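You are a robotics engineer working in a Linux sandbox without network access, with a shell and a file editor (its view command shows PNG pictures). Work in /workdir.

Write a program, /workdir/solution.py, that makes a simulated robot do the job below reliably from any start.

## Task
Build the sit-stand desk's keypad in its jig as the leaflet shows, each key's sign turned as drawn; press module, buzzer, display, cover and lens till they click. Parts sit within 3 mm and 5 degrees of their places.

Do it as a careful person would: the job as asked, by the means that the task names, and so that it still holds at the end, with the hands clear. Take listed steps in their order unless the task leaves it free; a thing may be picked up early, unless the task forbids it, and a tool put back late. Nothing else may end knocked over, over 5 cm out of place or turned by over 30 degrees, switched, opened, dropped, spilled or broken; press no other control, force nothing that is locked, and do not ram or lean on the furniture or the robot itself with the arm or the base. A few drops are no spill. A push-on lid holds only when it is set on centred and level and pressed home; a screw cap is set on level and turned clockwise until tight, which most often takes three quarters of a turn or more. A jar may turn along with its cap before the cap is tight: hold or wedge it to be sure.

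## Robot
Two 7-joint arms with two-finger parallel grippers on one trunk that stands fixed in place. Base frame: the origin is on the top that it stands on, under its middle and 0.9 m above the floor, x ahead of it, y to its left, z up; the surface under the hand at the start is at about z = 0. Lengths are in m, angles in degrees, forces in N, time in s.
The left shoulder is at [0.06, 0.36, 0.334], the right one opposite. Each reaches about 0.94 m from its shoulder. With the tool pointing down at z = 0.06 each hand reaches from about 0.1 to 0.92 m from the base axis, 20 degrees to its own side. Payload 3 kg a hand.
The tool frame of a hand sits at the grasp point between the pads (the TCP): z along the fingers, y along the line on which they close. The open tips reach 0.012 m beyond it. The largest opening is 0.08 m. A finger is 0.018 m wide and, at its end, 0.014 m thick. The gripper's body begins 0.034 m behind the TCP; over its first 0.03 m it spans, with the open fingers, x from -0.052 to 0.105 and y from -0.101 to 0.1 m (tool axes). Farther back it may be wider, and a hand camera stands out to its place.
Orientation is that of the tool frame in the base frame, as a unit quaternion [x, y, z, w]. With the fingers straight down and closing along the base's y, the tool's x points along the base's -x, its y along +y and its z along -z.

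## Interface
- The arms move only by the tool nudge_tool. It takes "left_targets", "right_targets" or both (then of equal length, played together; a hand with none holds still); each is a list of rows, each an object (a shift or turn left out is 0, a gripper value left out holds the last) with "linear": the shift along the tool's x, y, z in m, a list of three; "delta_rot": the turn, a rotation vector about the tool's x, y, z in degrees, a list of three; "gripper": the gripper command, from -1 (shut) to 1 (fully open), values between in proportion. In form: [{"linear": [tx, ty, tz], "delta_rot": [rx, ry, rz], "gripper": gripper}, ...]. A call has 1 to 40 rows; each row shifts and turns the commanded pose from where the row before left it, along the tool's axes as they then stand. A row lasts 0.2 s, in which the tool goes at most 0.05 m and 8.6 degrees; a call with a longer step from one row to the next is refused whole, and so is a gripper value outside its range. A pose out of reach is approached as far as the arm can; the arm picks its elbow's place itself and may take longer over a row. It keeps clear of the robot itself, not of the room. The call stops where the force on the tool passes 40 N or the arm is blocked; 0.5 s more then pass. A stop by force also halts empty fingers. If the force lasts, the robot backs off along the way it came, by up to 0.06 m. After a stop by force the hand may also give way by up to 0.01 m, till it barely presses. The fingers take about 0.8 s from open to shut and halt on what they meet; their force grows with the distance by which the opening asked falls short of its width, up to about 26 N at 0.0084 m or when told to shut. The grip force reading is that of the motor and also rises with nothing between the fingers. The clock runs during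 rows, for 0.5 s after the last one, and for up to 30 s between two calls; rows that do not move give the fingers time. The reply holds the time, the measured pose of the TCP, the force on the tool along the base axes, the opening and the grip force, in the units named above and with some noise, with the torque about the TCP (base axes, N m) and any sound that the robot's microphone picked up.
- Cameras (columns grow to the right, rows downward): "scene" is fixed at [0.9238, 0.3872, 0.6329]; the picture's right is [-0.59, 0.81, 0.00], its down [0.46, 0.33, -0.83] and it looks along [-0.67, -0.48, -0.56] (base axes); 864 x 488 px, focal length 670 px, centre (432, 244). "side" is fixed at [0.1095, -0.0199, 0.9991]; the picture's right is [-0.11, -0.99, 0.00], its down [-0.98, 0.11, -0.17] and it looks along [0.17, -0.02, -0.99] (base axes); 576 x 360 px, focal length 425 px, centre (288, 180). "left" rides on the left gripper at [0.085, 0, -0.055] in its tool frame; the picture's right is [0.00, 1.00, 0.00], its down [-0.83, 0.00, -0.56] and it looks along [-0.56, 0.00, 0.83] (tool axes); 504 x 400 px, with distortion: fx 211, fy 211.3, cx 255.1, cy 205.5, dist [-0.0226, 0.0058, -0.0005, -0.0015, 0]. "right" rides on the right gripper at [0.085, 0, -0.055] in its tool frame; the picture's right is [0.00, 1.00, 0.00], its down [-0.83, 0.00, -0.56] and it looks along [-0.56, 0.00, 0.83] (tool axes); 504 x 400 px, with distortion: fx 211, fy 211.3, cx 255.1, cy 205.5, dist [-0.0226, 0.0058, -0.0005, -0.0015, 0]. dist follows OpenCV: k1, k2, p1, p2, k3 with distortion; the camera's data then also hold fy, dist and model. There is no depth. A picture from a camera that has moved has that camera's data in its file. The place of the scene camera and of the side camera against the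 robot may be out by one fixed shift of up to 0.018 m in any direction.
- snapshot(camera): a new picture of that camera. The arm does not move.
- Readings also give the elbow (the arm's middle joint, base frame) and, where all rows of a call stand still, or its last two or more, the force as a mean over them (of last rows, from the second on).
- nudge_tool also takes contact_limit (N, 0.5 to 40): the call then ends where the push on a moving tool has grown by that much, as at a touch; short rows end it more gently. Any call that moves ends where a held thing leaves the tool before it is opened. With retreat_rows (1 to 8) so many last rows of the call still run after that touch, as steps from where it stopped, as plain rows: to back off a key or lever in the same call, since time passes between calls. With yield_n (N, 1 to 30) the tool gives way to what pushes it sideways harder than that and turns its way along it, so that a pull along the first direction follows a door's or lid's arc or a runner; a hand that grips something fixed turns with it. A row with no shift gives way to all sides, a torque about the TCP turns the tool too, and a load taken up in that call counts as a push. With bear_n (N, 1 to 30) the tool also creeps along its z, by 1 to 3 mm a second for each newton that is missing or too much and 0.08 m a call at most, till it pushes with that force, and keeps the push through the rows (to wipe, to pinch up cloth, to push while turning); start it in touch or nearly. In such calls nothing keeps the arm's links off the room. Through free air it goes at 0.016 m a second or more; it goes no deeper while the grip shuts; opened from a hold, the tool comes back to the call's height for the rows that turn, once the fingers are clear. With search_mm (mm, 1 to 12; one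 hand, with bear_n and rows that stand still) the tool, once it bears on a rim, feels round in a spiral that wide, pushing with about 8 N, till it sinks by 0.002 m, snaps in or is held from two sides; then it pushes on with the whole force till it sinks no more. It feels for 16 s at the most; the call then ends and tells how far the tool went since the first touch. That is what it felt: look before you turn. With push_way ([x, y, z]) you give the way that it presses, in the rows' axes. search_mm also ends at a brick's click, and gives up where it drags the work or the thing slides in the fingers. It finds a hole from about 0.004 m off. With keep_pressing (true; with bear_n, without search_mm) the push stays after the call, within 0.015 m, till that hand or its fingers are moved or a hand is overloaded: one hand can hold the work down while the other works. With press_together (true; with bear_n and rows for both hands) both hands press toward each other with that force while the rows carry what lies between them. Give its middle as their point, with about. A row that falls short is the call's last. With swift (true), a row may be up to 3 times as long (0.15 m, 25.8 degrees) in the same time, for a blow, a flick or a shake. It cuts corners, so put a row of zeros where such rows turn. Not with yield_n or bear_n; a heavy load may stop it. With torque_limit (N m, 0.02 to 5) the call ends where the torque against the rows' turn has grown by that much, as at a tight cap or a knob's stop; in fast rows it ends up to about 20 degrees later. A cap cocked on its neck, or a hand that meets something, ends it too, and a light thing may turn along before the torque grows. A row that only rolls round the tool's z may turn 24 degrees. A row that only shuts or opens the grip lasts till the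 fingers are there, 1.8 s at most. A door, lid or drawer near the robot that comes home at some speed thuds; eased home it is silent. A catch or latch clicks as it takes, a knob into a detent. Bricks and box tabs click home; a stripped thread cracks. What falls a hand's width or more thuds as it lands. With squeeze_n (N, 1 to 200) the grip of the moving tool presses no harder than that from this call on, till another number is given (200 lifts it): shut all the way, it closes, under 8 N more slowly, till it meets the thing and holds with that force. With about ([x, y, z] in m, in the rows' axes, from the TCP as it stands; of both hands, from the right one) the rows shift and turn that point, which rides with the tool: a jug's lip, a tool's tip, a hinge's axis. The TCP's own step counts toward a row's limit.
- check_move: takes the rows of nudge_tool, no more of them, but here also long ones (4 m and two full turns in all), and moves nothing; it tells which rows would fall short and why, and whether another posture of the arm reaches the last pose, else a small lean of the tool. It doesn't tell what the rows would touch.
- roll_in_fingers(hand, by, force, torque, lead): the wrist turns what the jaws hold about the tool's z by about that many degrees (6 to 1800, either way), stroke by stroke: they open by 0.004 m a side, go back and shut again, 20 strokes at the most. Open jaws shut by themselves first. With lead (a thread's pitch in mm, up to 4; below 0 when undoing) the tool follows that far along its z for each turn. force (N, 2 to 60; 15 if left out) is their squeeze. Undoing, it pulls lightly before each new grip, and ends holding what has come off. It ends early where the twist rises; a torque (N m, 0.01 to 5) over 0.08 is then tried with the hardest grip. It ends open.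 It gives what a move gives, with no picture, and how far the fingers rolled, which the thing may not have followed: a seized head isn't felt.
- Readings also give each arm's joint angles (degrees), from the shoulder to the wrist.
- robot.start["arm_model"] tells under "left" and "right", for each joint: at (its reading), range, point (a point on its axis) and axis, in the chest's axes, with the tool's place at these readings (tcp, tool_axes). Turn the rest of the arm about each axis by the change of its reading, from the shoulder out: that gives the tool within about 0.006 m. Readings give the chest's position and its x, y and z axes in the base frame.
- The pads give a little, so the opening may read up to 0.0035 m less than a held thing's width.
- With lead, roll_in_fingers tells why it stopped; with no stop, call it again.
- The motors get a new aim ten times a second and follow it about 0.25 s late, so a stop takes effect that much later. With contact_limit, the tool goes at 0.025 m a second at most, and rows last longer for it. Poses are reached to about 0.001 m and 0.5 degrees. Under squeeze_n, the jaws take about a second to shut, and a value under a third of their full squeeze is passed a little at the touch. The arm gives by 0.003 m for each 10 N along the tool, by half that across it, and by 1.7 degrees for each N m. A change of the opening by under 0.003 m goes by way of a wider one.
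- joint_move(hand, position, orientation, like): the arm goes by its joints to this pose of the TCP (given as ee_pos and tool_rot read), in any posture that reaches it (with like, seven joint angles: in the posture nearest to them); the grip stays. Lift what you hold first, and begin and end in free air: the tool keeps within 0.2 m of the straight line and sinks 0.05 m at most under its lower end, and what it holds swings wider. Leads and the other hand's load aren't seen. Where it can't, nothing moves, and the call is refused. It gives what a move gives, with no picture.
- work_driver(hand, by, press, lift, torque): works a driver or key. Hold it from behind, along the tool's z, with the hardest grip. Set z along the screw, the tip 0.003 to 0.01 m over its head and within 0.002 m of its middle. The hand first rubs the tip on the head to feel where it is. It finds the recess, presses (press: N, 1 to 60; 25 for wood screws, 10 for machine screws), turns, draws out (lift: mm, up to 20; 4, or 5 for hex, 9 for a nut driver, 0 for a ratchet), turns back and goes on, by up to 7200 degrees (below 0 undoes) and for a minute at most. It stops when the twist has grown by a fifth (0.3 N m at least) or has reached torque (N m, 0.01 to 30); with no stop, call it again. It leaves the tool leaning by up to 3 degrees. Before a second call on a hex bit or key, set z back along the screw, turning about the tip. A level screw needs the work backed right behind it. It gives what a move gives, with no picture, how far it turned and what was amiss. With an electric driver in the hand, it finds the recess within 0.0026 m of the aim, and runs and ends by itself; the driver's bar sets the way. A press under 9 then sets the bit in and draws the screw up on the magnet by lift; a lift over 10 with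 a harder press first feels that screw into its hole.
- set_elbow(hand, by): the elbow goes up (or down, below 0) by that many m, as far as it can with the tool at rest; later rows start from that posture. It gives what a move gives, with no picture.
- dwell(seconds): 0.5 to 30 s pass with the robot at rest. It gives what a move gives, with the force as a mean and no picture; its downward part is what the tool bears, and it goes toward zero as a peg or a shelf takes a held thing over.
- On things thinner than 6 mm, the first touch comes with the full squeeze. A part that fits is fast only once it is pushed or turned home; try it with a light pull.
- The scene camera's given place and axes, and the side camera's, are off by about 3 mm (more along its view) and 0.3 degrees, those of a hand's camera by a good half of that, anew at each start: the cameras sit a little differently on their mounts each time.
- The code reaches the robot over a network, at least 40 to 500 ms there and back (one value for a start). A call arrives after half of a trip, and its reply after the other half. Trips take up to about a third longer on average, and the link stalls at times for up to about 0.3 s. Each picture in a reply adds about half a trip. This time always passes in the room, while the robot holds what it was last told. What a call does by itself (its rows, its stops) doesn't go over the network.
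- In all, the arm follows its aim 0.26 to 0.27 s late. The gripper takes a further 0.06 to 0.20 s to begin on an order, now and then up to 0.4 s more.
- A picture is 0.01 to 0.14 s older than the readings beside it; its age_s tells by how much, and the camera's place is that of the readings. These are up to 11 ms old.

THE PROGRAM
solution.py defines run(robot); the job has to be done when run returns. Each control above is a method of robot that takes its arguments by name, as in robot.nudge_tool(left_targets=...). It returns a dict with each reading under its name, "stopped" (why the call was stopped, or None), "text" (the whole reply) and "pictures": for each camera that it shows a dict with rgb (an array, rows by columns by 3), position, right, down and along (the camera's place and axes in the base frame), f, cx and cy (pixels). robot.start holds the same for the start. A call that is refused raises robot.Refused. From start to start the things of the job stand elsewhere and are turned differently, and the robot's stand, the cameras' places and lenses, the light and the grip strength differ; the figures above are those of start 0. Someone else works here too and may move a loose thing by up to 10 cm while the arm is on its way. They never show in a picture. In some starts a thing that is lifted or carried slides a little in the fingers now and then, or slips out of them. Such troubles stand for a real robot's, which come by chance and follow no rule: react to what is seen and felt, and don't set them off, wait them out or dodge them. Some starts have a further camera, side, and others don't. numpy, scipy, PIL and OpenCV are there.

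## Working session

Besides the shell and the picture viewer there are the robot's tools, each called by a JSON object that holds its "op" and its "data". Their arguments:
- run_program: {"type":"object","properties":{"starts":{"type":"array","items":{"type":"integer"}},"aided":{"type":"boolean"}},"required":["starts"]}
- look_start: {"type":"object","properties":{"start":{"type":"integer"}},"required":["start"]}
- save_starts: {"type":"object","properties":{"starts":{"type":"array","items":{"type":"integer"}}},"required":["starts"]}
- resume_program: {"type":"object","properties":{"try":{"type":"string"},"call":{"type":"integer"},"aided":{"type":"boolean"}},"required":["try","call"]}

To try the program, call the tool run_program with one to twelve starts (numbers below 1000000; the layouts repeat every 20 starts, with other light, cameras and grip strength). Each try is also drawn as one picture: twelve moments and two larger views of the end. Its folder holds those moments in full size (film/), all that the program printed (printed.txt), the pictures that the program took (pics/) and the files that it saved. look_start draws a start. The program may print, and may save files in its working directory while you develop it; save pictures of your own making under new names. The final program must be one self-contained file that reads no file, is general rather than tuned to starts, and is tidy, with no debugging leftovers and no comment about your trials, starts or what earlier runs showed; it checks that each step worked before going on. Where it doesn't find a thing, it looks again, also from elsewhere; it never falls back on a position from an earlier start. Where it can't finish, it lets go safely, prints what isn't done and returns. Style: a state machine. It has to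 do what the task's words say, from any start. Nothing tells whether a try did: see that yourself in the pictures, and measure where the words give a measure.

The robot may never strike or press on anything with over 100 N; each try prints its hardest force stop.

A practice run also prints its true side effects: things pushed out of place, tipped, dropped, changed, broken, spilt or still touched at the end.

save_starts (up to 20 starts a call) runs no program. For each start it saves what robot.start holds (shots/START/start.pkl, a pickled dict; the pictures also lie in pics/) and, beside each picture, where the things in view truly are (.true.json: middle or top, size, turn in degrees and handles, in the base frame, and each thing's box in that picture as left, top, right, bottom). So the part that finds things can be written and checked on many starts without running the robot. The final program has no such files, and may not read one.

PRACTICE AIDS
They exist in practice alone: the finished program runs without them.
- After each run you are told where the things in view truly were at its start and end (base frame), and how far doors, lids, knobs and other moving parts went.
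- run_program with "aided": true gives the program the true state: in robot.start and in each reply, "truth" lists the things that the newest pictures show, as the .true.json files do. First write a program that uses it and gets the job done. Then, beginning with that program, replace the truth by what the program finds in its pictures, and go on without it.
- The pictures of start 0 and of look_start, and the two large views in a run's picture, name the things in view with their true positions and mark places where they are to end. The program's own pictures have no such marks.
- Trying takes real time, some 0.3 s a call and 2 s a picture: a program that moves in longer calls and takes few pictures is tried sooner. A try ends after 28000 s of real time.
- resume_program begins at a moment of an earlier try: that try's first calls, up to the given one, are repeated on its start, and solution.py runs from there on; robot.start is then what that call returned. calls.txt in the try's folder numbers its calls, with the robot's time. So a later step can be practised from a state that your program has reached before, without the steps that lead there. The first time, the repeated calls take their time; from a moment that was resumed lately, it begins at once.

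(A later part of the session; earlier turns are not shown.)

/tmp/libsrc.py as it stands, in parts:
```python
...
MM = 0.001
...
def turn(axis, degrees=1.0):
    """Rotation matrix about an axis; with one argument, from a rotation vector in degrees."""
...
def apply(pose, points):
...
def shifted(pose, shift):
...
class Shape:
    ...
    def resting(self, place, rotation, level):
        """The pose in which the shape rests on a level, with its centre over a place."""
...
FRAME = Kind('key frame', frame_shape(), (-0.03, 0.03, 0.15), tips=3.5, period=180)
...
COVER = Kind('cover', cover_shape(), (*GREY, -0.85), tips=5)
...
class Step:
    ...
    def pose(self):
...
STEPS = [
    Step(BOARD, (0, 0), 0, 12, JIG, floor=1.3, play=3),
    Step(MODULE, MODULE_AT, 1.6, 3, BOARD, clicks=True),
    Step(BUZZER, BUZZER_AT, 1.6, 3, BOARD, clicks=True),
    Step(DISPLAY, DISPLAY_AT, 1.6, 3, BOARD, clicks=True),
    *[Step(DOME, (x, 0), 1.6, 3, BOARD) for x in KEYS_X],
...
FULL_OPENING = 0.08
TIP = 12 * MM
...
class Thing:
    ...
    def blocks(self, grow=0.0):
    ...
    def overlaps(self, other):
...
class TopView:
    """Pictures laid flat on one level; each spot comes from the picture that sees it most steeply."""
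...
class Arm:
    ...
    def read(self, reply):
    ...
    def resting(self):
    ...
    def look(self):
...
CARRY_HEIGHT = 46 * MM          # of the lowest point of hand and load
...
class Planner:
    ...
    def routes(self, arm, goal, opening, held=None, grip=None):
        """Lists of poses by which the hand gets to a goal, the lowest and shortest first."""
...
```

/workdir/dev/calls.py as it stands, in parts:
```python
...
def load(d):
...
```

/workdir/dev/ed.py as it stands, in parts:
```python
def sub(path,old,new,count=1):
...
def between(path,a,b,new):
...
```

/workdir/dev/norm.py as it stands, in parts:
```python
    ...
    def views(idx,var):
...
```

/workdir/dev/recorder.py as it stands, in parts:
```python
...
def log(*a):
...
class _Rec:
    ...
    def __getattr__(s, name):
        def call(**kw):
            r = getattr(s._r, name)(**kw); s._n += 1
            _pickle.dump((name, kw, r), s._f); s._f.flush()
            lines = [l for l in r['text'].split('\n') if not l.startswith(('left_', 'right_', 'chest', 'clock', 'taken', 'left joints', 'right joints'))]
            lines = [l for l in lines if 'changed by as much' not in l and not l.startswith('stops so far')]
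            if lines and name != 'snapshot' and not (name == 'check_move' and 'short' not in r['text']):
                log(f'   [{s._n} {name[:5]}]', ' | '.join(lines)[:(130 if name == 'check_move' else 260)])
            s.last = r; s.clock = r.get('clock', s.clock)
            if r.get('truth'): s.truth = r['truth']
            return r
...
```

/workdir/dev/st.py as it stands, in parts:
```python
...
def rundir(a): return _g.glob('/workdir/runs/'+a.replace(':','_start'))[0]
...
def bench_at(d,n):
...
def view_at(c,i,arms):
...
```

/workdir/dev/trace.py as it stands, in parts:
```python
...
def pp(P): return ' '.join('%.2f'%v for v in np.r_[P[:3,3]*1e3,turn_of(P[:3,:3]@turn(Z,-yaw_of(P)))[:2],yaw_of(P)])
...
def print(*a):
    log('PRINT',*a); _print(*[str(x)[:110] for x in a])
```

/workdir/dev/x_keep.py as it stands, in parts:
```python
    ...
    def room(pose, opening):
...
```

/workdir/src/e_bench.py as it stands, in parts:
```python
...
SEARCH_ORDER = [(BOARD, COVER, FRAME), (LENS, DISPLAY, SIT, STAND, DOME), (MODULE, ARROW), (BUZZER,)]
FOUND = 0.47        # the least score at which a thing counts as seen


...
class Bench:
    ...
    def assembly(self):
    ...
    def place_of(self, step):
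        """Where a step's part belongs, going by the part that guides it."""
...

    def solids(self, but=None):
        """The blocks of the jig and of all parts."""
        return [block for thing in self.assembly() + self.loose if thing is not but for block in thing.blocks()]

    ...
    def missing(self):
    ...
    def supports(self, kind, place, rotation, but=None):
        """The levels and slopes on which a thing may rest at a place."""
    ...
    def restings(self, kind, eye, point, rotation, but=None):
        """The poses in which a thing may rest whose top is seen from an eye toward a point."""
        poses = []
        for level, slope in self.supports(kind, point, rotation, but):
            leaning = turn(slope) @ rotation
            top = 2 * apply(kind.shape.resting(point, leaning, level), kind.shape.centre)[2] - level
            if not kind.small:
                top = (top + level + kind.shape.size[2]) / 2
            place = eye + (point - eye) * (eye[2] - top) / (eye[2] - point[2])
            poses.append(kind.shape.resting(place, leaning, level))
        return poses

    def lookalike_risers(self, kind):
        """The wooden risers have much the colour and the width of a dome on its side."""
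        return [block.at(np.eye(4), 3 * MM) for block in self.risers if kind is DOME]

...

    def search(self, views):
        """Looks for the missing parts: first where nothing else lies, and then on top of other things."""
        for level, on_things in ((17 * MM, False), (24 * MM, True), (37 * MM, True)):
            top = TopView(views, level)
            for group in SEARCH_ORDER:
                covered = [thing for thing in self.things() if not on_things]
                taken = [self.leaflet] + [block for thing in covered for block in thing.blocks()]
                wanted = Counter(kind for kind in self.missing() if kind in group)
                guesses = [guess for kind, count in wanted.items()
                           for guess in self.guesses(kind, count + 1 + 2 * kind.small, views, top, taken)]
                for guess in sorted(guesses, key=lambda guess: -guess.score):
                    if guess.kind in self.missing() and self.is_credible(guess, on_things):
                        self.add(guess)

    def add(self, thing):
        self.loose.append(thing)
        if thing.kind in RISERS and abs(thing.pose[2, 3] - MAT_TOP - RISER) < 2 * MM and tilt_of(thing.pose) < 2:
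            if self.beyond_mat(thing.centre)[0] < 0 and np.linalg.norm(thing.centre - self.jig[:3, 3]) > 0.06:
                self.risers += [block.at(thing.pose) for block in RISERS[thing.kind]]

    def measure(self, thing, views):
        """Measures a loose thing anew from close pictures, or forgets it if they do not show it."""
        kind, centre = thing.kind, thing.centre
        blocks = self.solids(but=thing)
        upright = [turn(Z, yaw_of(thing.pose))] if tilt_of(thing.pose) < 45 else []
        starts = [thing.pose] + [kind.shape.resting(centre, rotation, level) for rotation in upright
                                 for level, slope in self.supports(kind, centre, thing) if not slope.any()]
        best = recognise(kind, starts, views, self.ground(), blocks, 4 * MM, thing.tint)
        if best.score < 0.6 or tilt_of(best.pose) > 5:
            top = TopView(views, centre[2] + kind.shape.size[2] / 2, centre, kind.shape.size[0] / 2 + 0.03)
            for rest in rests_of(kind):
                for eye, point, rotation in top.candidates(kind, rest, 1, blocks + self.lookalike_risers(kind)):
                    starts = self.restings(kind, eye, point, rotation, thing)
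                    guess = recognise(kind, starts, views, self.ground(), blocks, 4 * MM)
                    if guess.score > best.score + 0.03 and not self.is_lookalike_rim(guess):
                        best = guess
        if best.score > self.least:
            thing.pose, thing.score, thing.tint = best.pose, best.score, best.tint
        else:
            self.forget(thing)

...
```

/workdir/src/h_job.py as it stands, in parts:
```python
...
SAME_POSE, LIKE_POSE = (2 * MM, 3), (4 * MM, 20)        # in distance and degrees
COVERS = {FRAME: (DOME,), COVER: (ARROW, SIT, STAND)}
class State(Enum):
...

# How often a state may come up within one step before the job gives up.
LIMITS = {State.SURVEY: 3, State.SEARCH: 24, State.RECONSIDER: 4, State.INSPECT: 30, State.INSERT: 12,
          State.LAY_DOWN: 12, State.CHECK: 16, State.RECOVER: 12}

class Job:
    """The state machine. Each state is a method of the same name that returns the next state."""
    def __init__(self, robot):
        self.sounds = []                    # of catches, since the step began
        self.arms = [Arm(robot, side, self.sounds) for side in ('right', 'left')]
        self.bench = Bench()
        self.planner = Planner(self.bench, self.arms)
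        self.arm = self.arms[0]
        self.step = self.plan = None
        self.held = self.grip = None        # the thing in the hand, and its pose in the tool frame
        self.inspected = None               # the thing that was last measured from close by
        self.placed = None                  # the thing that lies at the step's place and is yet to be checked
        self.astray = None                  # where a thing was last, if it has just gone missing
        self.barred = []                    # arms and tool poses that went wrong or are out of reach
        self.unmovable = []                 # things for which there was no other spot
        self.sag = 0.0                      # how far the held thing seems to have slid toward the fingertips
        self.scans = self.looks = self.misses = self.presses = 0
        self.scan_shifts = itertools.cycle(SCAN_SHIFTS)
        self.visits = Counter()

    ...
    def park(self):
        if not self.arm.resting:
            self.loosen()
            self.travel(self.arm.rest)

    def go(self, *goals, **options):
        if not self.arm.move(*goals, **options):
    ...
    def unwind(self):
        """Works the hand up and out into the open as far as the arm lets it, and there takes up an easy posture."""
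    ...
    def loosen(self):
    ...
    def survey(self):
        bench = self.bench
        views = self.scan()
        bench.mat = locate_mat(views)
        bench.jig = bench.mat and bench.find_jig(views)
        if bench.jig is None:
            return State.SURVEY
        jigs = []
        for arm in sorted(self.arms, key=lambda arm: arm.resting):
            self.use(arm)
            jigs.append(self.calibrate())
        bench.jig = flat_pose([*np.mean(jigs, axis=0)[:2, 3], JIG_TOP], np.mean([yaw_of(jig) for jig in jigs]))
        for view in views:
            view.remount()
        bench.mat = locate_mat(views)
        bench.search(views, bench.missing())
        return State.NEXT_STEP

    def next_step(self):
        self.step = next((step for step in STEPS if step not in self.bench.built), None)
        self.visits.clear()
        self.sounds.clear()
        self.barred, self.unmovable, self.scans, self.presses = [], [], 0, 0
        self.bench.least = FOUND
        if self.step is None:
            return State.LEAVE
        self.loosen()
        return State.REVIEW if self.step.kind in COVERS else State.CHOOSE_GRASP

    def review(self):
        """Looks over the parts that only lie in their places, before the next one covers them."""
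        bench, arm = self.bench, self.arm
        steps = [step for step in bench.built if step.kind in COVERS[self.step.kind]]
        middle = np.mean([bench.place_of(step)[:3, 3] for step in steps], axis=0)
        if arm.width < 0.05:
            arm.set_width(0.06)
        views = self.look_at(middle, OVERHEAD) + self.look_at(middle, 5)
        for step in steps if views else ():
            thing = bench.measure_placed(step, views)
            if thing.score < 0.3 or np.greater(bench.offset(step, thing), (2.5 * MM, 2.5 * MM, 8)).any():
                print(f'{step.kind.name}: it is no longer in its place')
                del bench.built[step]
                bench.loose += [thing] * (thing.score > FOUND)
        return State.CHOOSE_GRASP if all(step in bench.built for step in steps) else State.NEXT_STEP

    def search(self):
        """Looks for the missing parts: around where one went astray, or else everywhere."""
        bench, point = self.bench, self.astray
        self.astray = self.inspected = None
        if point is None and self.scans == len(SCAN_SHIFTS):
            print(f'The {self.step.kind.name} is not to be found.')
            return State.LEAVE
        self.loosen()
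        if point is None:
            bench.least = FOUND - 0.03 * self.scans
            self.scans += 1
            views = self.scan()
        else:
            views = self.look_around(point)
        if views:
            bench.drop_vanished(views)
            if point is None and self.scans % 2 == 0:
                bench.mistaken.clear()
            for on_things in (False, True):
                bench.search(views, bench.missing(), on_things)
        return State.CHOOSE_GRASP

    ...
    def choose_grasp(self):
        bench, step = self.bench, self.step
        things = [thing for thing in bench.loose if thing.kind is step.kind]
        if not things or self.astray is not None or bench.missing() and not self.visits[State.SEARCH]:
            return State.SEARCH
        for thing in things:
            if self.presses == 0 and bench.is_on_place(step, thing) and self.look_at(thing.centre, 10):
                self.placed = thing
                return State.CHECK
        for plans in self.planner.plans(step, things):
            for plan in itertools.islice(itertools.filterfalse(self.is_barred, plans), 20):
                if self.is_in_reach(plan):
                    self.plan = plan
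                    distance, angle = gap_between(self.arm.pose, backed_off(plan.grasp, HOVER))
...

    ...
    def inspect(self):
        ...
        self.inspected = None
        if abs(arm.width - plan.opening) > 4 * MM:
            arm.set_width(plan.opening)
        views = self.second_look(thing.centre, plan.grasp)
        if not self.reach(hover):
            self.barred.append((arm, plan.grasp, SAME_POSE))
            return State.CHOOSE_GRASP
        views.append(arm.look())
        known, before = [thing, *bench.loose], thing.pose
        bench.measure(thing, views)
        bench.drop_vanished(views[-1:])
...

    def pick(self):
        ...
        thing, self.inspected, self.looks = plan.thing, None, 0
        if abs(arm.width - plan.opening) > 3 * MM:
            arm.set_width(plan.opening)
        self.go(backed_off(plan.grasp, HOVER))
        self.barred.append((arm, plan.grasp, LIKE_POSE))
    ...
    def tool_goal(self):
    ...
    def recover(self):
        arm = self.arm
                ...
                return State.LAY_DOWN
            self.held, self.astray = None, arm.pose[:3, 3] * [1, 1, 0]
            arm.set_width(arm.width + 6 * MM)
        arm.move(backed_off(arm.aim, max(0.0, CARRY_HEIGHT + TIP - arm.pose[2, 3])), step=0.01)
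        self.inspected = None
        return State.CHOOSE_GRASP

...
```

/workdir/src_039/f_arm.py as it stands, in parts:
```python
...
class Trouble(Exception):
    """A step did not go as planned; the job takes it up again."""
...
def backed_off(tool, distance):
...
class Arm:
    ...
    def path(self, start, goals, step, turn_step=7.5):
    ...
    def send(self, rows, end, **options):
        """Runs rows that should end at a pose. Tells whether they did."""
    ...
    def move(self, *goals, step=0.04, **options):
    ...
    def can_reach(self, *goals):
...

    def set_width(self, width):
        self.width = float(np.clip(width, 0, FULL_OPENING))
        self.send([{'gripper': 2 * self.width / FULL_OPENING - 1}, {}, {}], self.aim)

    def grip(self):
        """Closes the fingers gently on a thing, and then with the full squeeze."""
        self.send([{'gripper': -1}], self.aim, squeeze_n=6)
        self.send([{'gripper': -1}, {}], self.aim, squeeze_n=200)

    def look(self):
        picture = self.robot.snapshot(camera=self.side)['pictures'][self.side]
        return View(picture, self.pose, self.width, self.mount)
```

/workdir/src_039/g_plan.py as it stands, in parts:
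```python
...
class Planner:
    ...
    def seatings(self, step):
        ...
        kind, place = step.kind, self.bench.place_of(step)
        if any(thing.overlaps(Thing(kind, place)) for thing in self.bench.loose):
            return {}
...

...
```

```bash
cd /workdir; python3 - <<'E'
exec(open('dev/ed.py').read())
p='src/e_bench.py'
between(p,"        poses = []\n        for level, slope in self.supports","    def lookalike_risers",'''        shape, poses = kind.shape, []
        for level, slope in self.supports(kind, point, rotation, but):
            leaning = turn(slope) @ rotation
            top = apply(shape.resting(point, leaning, level), shape.centre)[2] + np.abs(rotation[2]) @ shape.size / 2
            place = eye + (point - eye) * (eye[2] - top) / (eye[2] - point[2])
            poses.append(shape.resting(place, leaning, level))
        return poses

''')
between(p,"    def search(self","    def add(self",'''    def taken(self, kind, layer):
        """The blocks over which a kind is not looked for in one of the layers."""
        things = [thing for thing in self.assembly() + self.loose
                  if (True, kind.small and thing.kind.small, thing.kind is kind)[layer]]
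        return [self.leaflet] + [block for thing in things for block in thing.blocks(-2 * MM * bool(layer))]

    def is_credible(self, guess, layer):
        """Whether a guess is good enough and has room. Other things may reach into the hollow parts."""
        others = self.assembly() + self.loose
        if layer:
            sure = guess.kind in HOLLOW and guess.score > SURE
            others = [] if sure else [thing for thing in others if thing.kind is not FRAME]
        refuted = any(thing.kind is guess.kind and np.linalg.norm(thing.centre - guess.centre) < 8 * MM
                      for thing in self.mistaken)
        return guess.score > self.least and not refuted and not any(map(guess.overlaps, others))

    def search(self, views, layers=(0, 1, 2)):
        """Looks for the missing parts, and adds those that it finds."""
        for layer in layers:
            top = TopView(views, LAYERS[layer])
            for group in SEARCH_ORDER:
                wanted = Counter(kind for kind in self.missing() if kind in group)
                guesses = [guess for kind, count in wanted.items() for guess in
                           self.guesses(kind, count + 1 + 2 * kind.small, views, top, self.taken(kind, layer))]
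                for guess in sorted(guesses, key=lambda guess: -guess.score):
                    if guess.kind in self.missing() and self.is_credible(guess, layer):
                        self.add(guess)

''')
sub(p,"self.supports(kind, centre, thing) if","self.supports(kind, centre, rotation, thing) if")
sub(p,"""FOUND = 0.47        # the least score at which a thing counts as seen
""","""LAYERS = (17 * MM, 24 * MM, 37 * MM)    # where the tops of things lie: on the mat, on other things, on the keypad
HOLLOW = (FRAME, COVER)
FOUND, SURE = 0.47, 0.56                # the least score at which a thing counts as seen, and one that leaves no doubt
""")
sub(p,"""    def solids(self, but=None):""","""    def is_buried(self, step):
        \"\"\"Whether a loose thing lies where a step's part belongs.\"\"\"
        return any(thing.overlaps(Thing(step.kind, self.place_of(step))) for thing in self.loose)

    def solids(self, but=None):""")
sub('src/g_plan.py',"if any(thing.overlaps(Thing(kind, place)) for thing in self.bench.loose):","if self.bench.is_buried(step):")
p='src/h_job.py'
sub(p,"bench.search(views, bench.missing())\n","bench.search(views, layers=[0])\n")
sub(p,"""            for on_things in (False, True):
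                bench.search(views, bench.missing(), on_things)
""","""            bench.search(views)
""")
E
cat > /tmp/t5.py <<'E'
exec(open('/workdir/dev/look.py').read().split("if __name__")[0])
def go(a,n,lo,hi,drop=()):
    d=rundir(a); c=load(d); b,arms=bench_at(d,n)
    V=[view_at(c,i,arms) for i in range(lo,hi) if c[i][0]=='snapshot']; b.loose=[t for t in b.loose if t.kind not in drop]
    old=list(b.loose); t=time.time(); m=[k.name for k in b.missing()]
    g0=b.guesses; 
    def gg(*a):
        r=g0(*a); print('     ',a[0].name,'%.0f'%(a[3].level*1e3),['%.2f'%x.score for x in r]); return r
    b.guesses=gg; b.search(V); print(a,len(V),m,'%.0fs'%(time.time()-t),[(x.kind.name,pp(x.pose),'%.2f'%x.score) for x in b.loose if x not in old])
go('039:77',960,960,969); go('039:77',960,969,1045)
go('039:77',936,927,937,(COVER,)); go('039:81',566,555,570,(FRAME,)); go('039:81',590,594,690)
E
python3 /tmp/t5.py
```

```text
      cover 17 ['0.27', '0.20']
      cover 24 ['0.70', '0.61']
039:77 2 ['cover'] 8s [('cover', '232.94 -56.64 25.19 1.18 -18.21 -88.50', '0.70')]
      cover 17 ['0.16', '0.24']
      cover 24 ['0.37', '0.48']
      cover 37 ['0.70', '0.42']
039:77 18 ['cover'] 26s [('cover', '233.22 -56.08 25.44 1.34 -17.80 -88.82', '0.70')]
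      cover 17 ['0.30', '0.10']
      cover 24 ['0.41', '0.36']
      cover 37 ['0.40', '0.24']
039:77 3 ['cover'] 11s []
      key frame 17 []
      key frame 24 ['0.23', '0.19']
      key frame 37 ['0.21', '0.19']
039:81 3 ['key frame'] 9s []
      key frame 17 ['0.94', '0.94']
039:81 18 ['key frame'] 6s [('key frame', '255.83 361.42 8.75 -15.75 0.14 4.28', '0.94')]
```

```bash
cd /workdir; python3 - <<'E'
exec(open('dev/ed.py').read())
p='src/f_arm.py'
between(p,"    def set_width(self","    def grip(self",'''    def set_width(self, width):
        self.width = float(np.clip(width, 0, FULL_OPENING))
        self.send([{'gripper': 2 * self.width / FULL_OPENING - 1}, {}, {}], self.aim)

    def open_to(self, width, leeway=3 * MM):
        """Sets the empty fingers to a width, unless they are about there."""
        if max(abs(self.width - width), abs(self.opening - width)) > leeway:
            self.set_width(width)
            if abs(self.opening - width) > 3 * MM:
                raise Trouble('the fingers are blocked')

''')
p='src/h_job.py'
sub(p,"""        if abs(arm.width - plan.opening) > 4 * MM:
            arm.set_width(plan.opening)
""","""        arm.open_to(plan.opening, 4 * MM)
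""")
sub(p,"""        if abs(arm.width - plan.opening) > 3 * MM:
            arm.set_width(plan.opening)
""","""        arm.open_to(plan.opening)
""")
sub(p,"""            arm.set_width(plan.opening)
            raise Trouble('the fingers did not close on it')""","""            if arm.opening > 2 * MM:
                arm.set_width(plan.opening)
            raise Trouble('the fingers did not close on it')""")
sub(p,"""            self.barred.append((arm, plan.grasp, SAME_POSE))
            return State.CHOOSE_GRASP
        views.append""","""            self.barred.append((arm, plan.grasp, SAME_POSE))
            if not views:
                self.unwind()
            return State.CHOOSE_GRASP
        views.append""")
sub(p,"""        self.loosen()
        return State.REVIEW if self.step.kind in COVERS else State.CHOOSE_GRASP
""","""        self.loosen()
        self.reviewed = False
        return State.CHOOSE_GRASP
""")
sub(p,"""        bench, arm = self.bench, self.arm
        steps = [""","""        bench, arm, self.reviewed = self.bench, self.arm, True
        steps = [""")
sub(p,"""                return State.CHECK
        for plans in""","""                return State.CHECK
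        if step.kind in COVERS and not self.reviewed and not bench.is_buried(step):
            return State.REVIEW
        for plans in""")
sub(p,"""        self.sag = 0.0 ""","""        self.reviewed = False               # whether the parts that the step will cover are known to lie right
        self.sag = 0.0 """)
sub(p,"""            self.held, self.astray = None, arm.pose[:3, 3] * [1, 1, 0]
""","""            self.held, self.astray, self.reviewed = None, arm.pose[:3, 3] * [1, 1, 0], False
""")
sub(p,"""        arm.move(backed_off(arm.aim, max(0.0, CARRY_HEIGHT + TIP - arm.pose[2, 3])), step=0.01)
        self.inspected = None
""","""        if not arm.move(backed_off(arm.aim, max(0.0, CARRY_HEIGHT + TIP - arm.pose[2, 3])), step=0.01):
            self.unwind()
        self.inspected = None
""")
E
grep -n "arm.width < \|arm.opening < " src/h_job.py
```

```text
183:            if arm.width < 0.07:
197:        if self.arm.width < 0.05:
222:            if arm.opening < 0.075:
272:        if arm.width < 0.05:
```

```bash
cd /workdir; python3 - <<'E'
exec(open('dev/ed.py').read())
p='src/f_arm.py'
sub(p,"""        self.send([{'gripper': -1}, {}], self.aim, squeeze_n=200)
""","""        self.send([{'gripper': -1}, {}], self.aim, squeeze_n=200)
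        self.width = self.opening
""")
p='src/h_job.py'
sub(p,"""            if arm.width < 0.07:
                arm.set_width(FULL_OPENING)
""","""            arm.open_to(FULL_OPENING, 0.01)
""")
sub(p,"""        if self.arm.width < 0.05:
            self.arm.set_width(FULL_OPENING)
""","""        self.arm.open_to(FULL_OPENING, 0.03)
""")
sub(p,"""            if arm.opening < 0.075:
                arm.set_width(FULL_OPENING)
""","""            arm.open_to(FULL_OPENING)
""")
sub(p,"""        if arm.width < 0.05:
            arm.set_width(0.06)
""","""        arm.open_to(FULL_OPENING, 0.03)
""")
sub(p,"""        self.visits.clear()
""","""        self.visits = Counter({State.NEXT_STEP: self.visits[State.NEXT_STEP]})
""")
sub(p,"""# How often a state may come up within one step before the job gives up.
LIMITS = {State.SURVEY: 3,""","""# How often a state may come up within one step, and how many steps may be begun, before the job gives up.
LIMITS = {State.NEXT_STEP: 2 * len(STEPS), State.SURVEY: 3,""")
sub(p,"""State.SEARCH: 24, State.RECONSIDER: 4, State.INSPECT: 30, State.INSERT: 12,
          State.LAY_DOWN: 12,""","""State.SEARCH: 24, State.RECONSIDER: 4,
          State.INSPECT: 30, State.INSERT: 12, State.LAY_DOWN: 12,""")
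E
cat > dev/inject.py <<'E'


# ================= development only: lets parts fall on purpose, to practise the recovery
_CHANCE = {0: .45, 1: .2, 2: .2, 3: .25, 4: .1, 5: .15, 6: .15, 7: .15, 8: .6, 9: .2, 10: .2, 11: .2, 12: .2, 13: .7, 14: .5}
_carry = Job.carry
def _dropping_carry(self):
    arm, step = self.arm, self.step
    if not hasattr(self, 'rng'):
        self.rng = np.random.default_rng(int(abs(arm.robot.start['right_ee_pos'][0] * 1e4 + arm.robot.start['left_ee_pos'][1] * 1e7)))
        self.drops = {i for i, p in _CHANCE.items() if self.rng.random() < p}
    i = STEPS.index(step)
    if i in self.drops:
        self.drops.discard(i)
        hover = shifted(self.tool_goal(), Z * (step.entry + 18) * MM)
        route = next((r for r in itertools.islice(self.planner.routes(arm, hover, arm.width, self.held, self.grip), 4) if arm.can_reach(*r)), None)
        poses = arm.path(arm.aim, route, 0.04) if route else []
        if 2 < len(poses) < 38:
            k = int(np.clip(len(poses) * self.rng.uniform(0.35, 1.2), 3, len(poses)))
            rows = arm.rows(arm.aim, poses[:k]); rows[k - 2]['gripper'] = min(1, 2 * (arm.width + 0.008) / FULL_OPENING - 1)
            arm.send(rows, poses[k - 1]); arm.send([{'gripper': -1}, {}], arm.aim)
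            log('   INJECT', k, len(poses), [(t['name'], t['centre'], t['yaw'], t['tilt']) for t in REC.truth if t['name'].split()[-1][:3] == step.kind.name.split()[-1][:3] and np.linalg.norm(np.array(t['centre'][:2]) - arm.pose[:2, 3]) < 0.1])
            raise Trouble('DROP')
    return _carry(self)
Job.carry = _dropping_carry
E
cat > dev/mki.sh <<'E'
#!/bin/bash
cd /workdir; dev/build.sh src/[a-z]_*.py dev/inject.py dev/trace.py dev/recorder.py
E
chmod +x dev/mki.sh; sed -i 's/if l.startswith(("left_", "right_"/XX/' dev/recorder.py; sed -i "s/'taken', 'left joints'/'taken', 'head pan', 'left joints'/" dev/recorder.py
sed -i "s/log('PRINT',\*a); _print(\*\[str(x)\[:110\] for x in a\])/log('PRINT',*a); ('DROP' in a[0] or 'left the tool' in a[0]) or _print(*[str(x)[:90] for x in a])/" dev/trace.py; tail -2 dev/trace.py; dev/mki.sh; rm -rf src_040; cp -r src src_040
```

```text
def print(*a):
    log('PRINT',*a); ('DROP' in a[0] or 'left the tool' in a[0]) or _print(*[str(x)[:90] for x in a])
2329 solution.py
```

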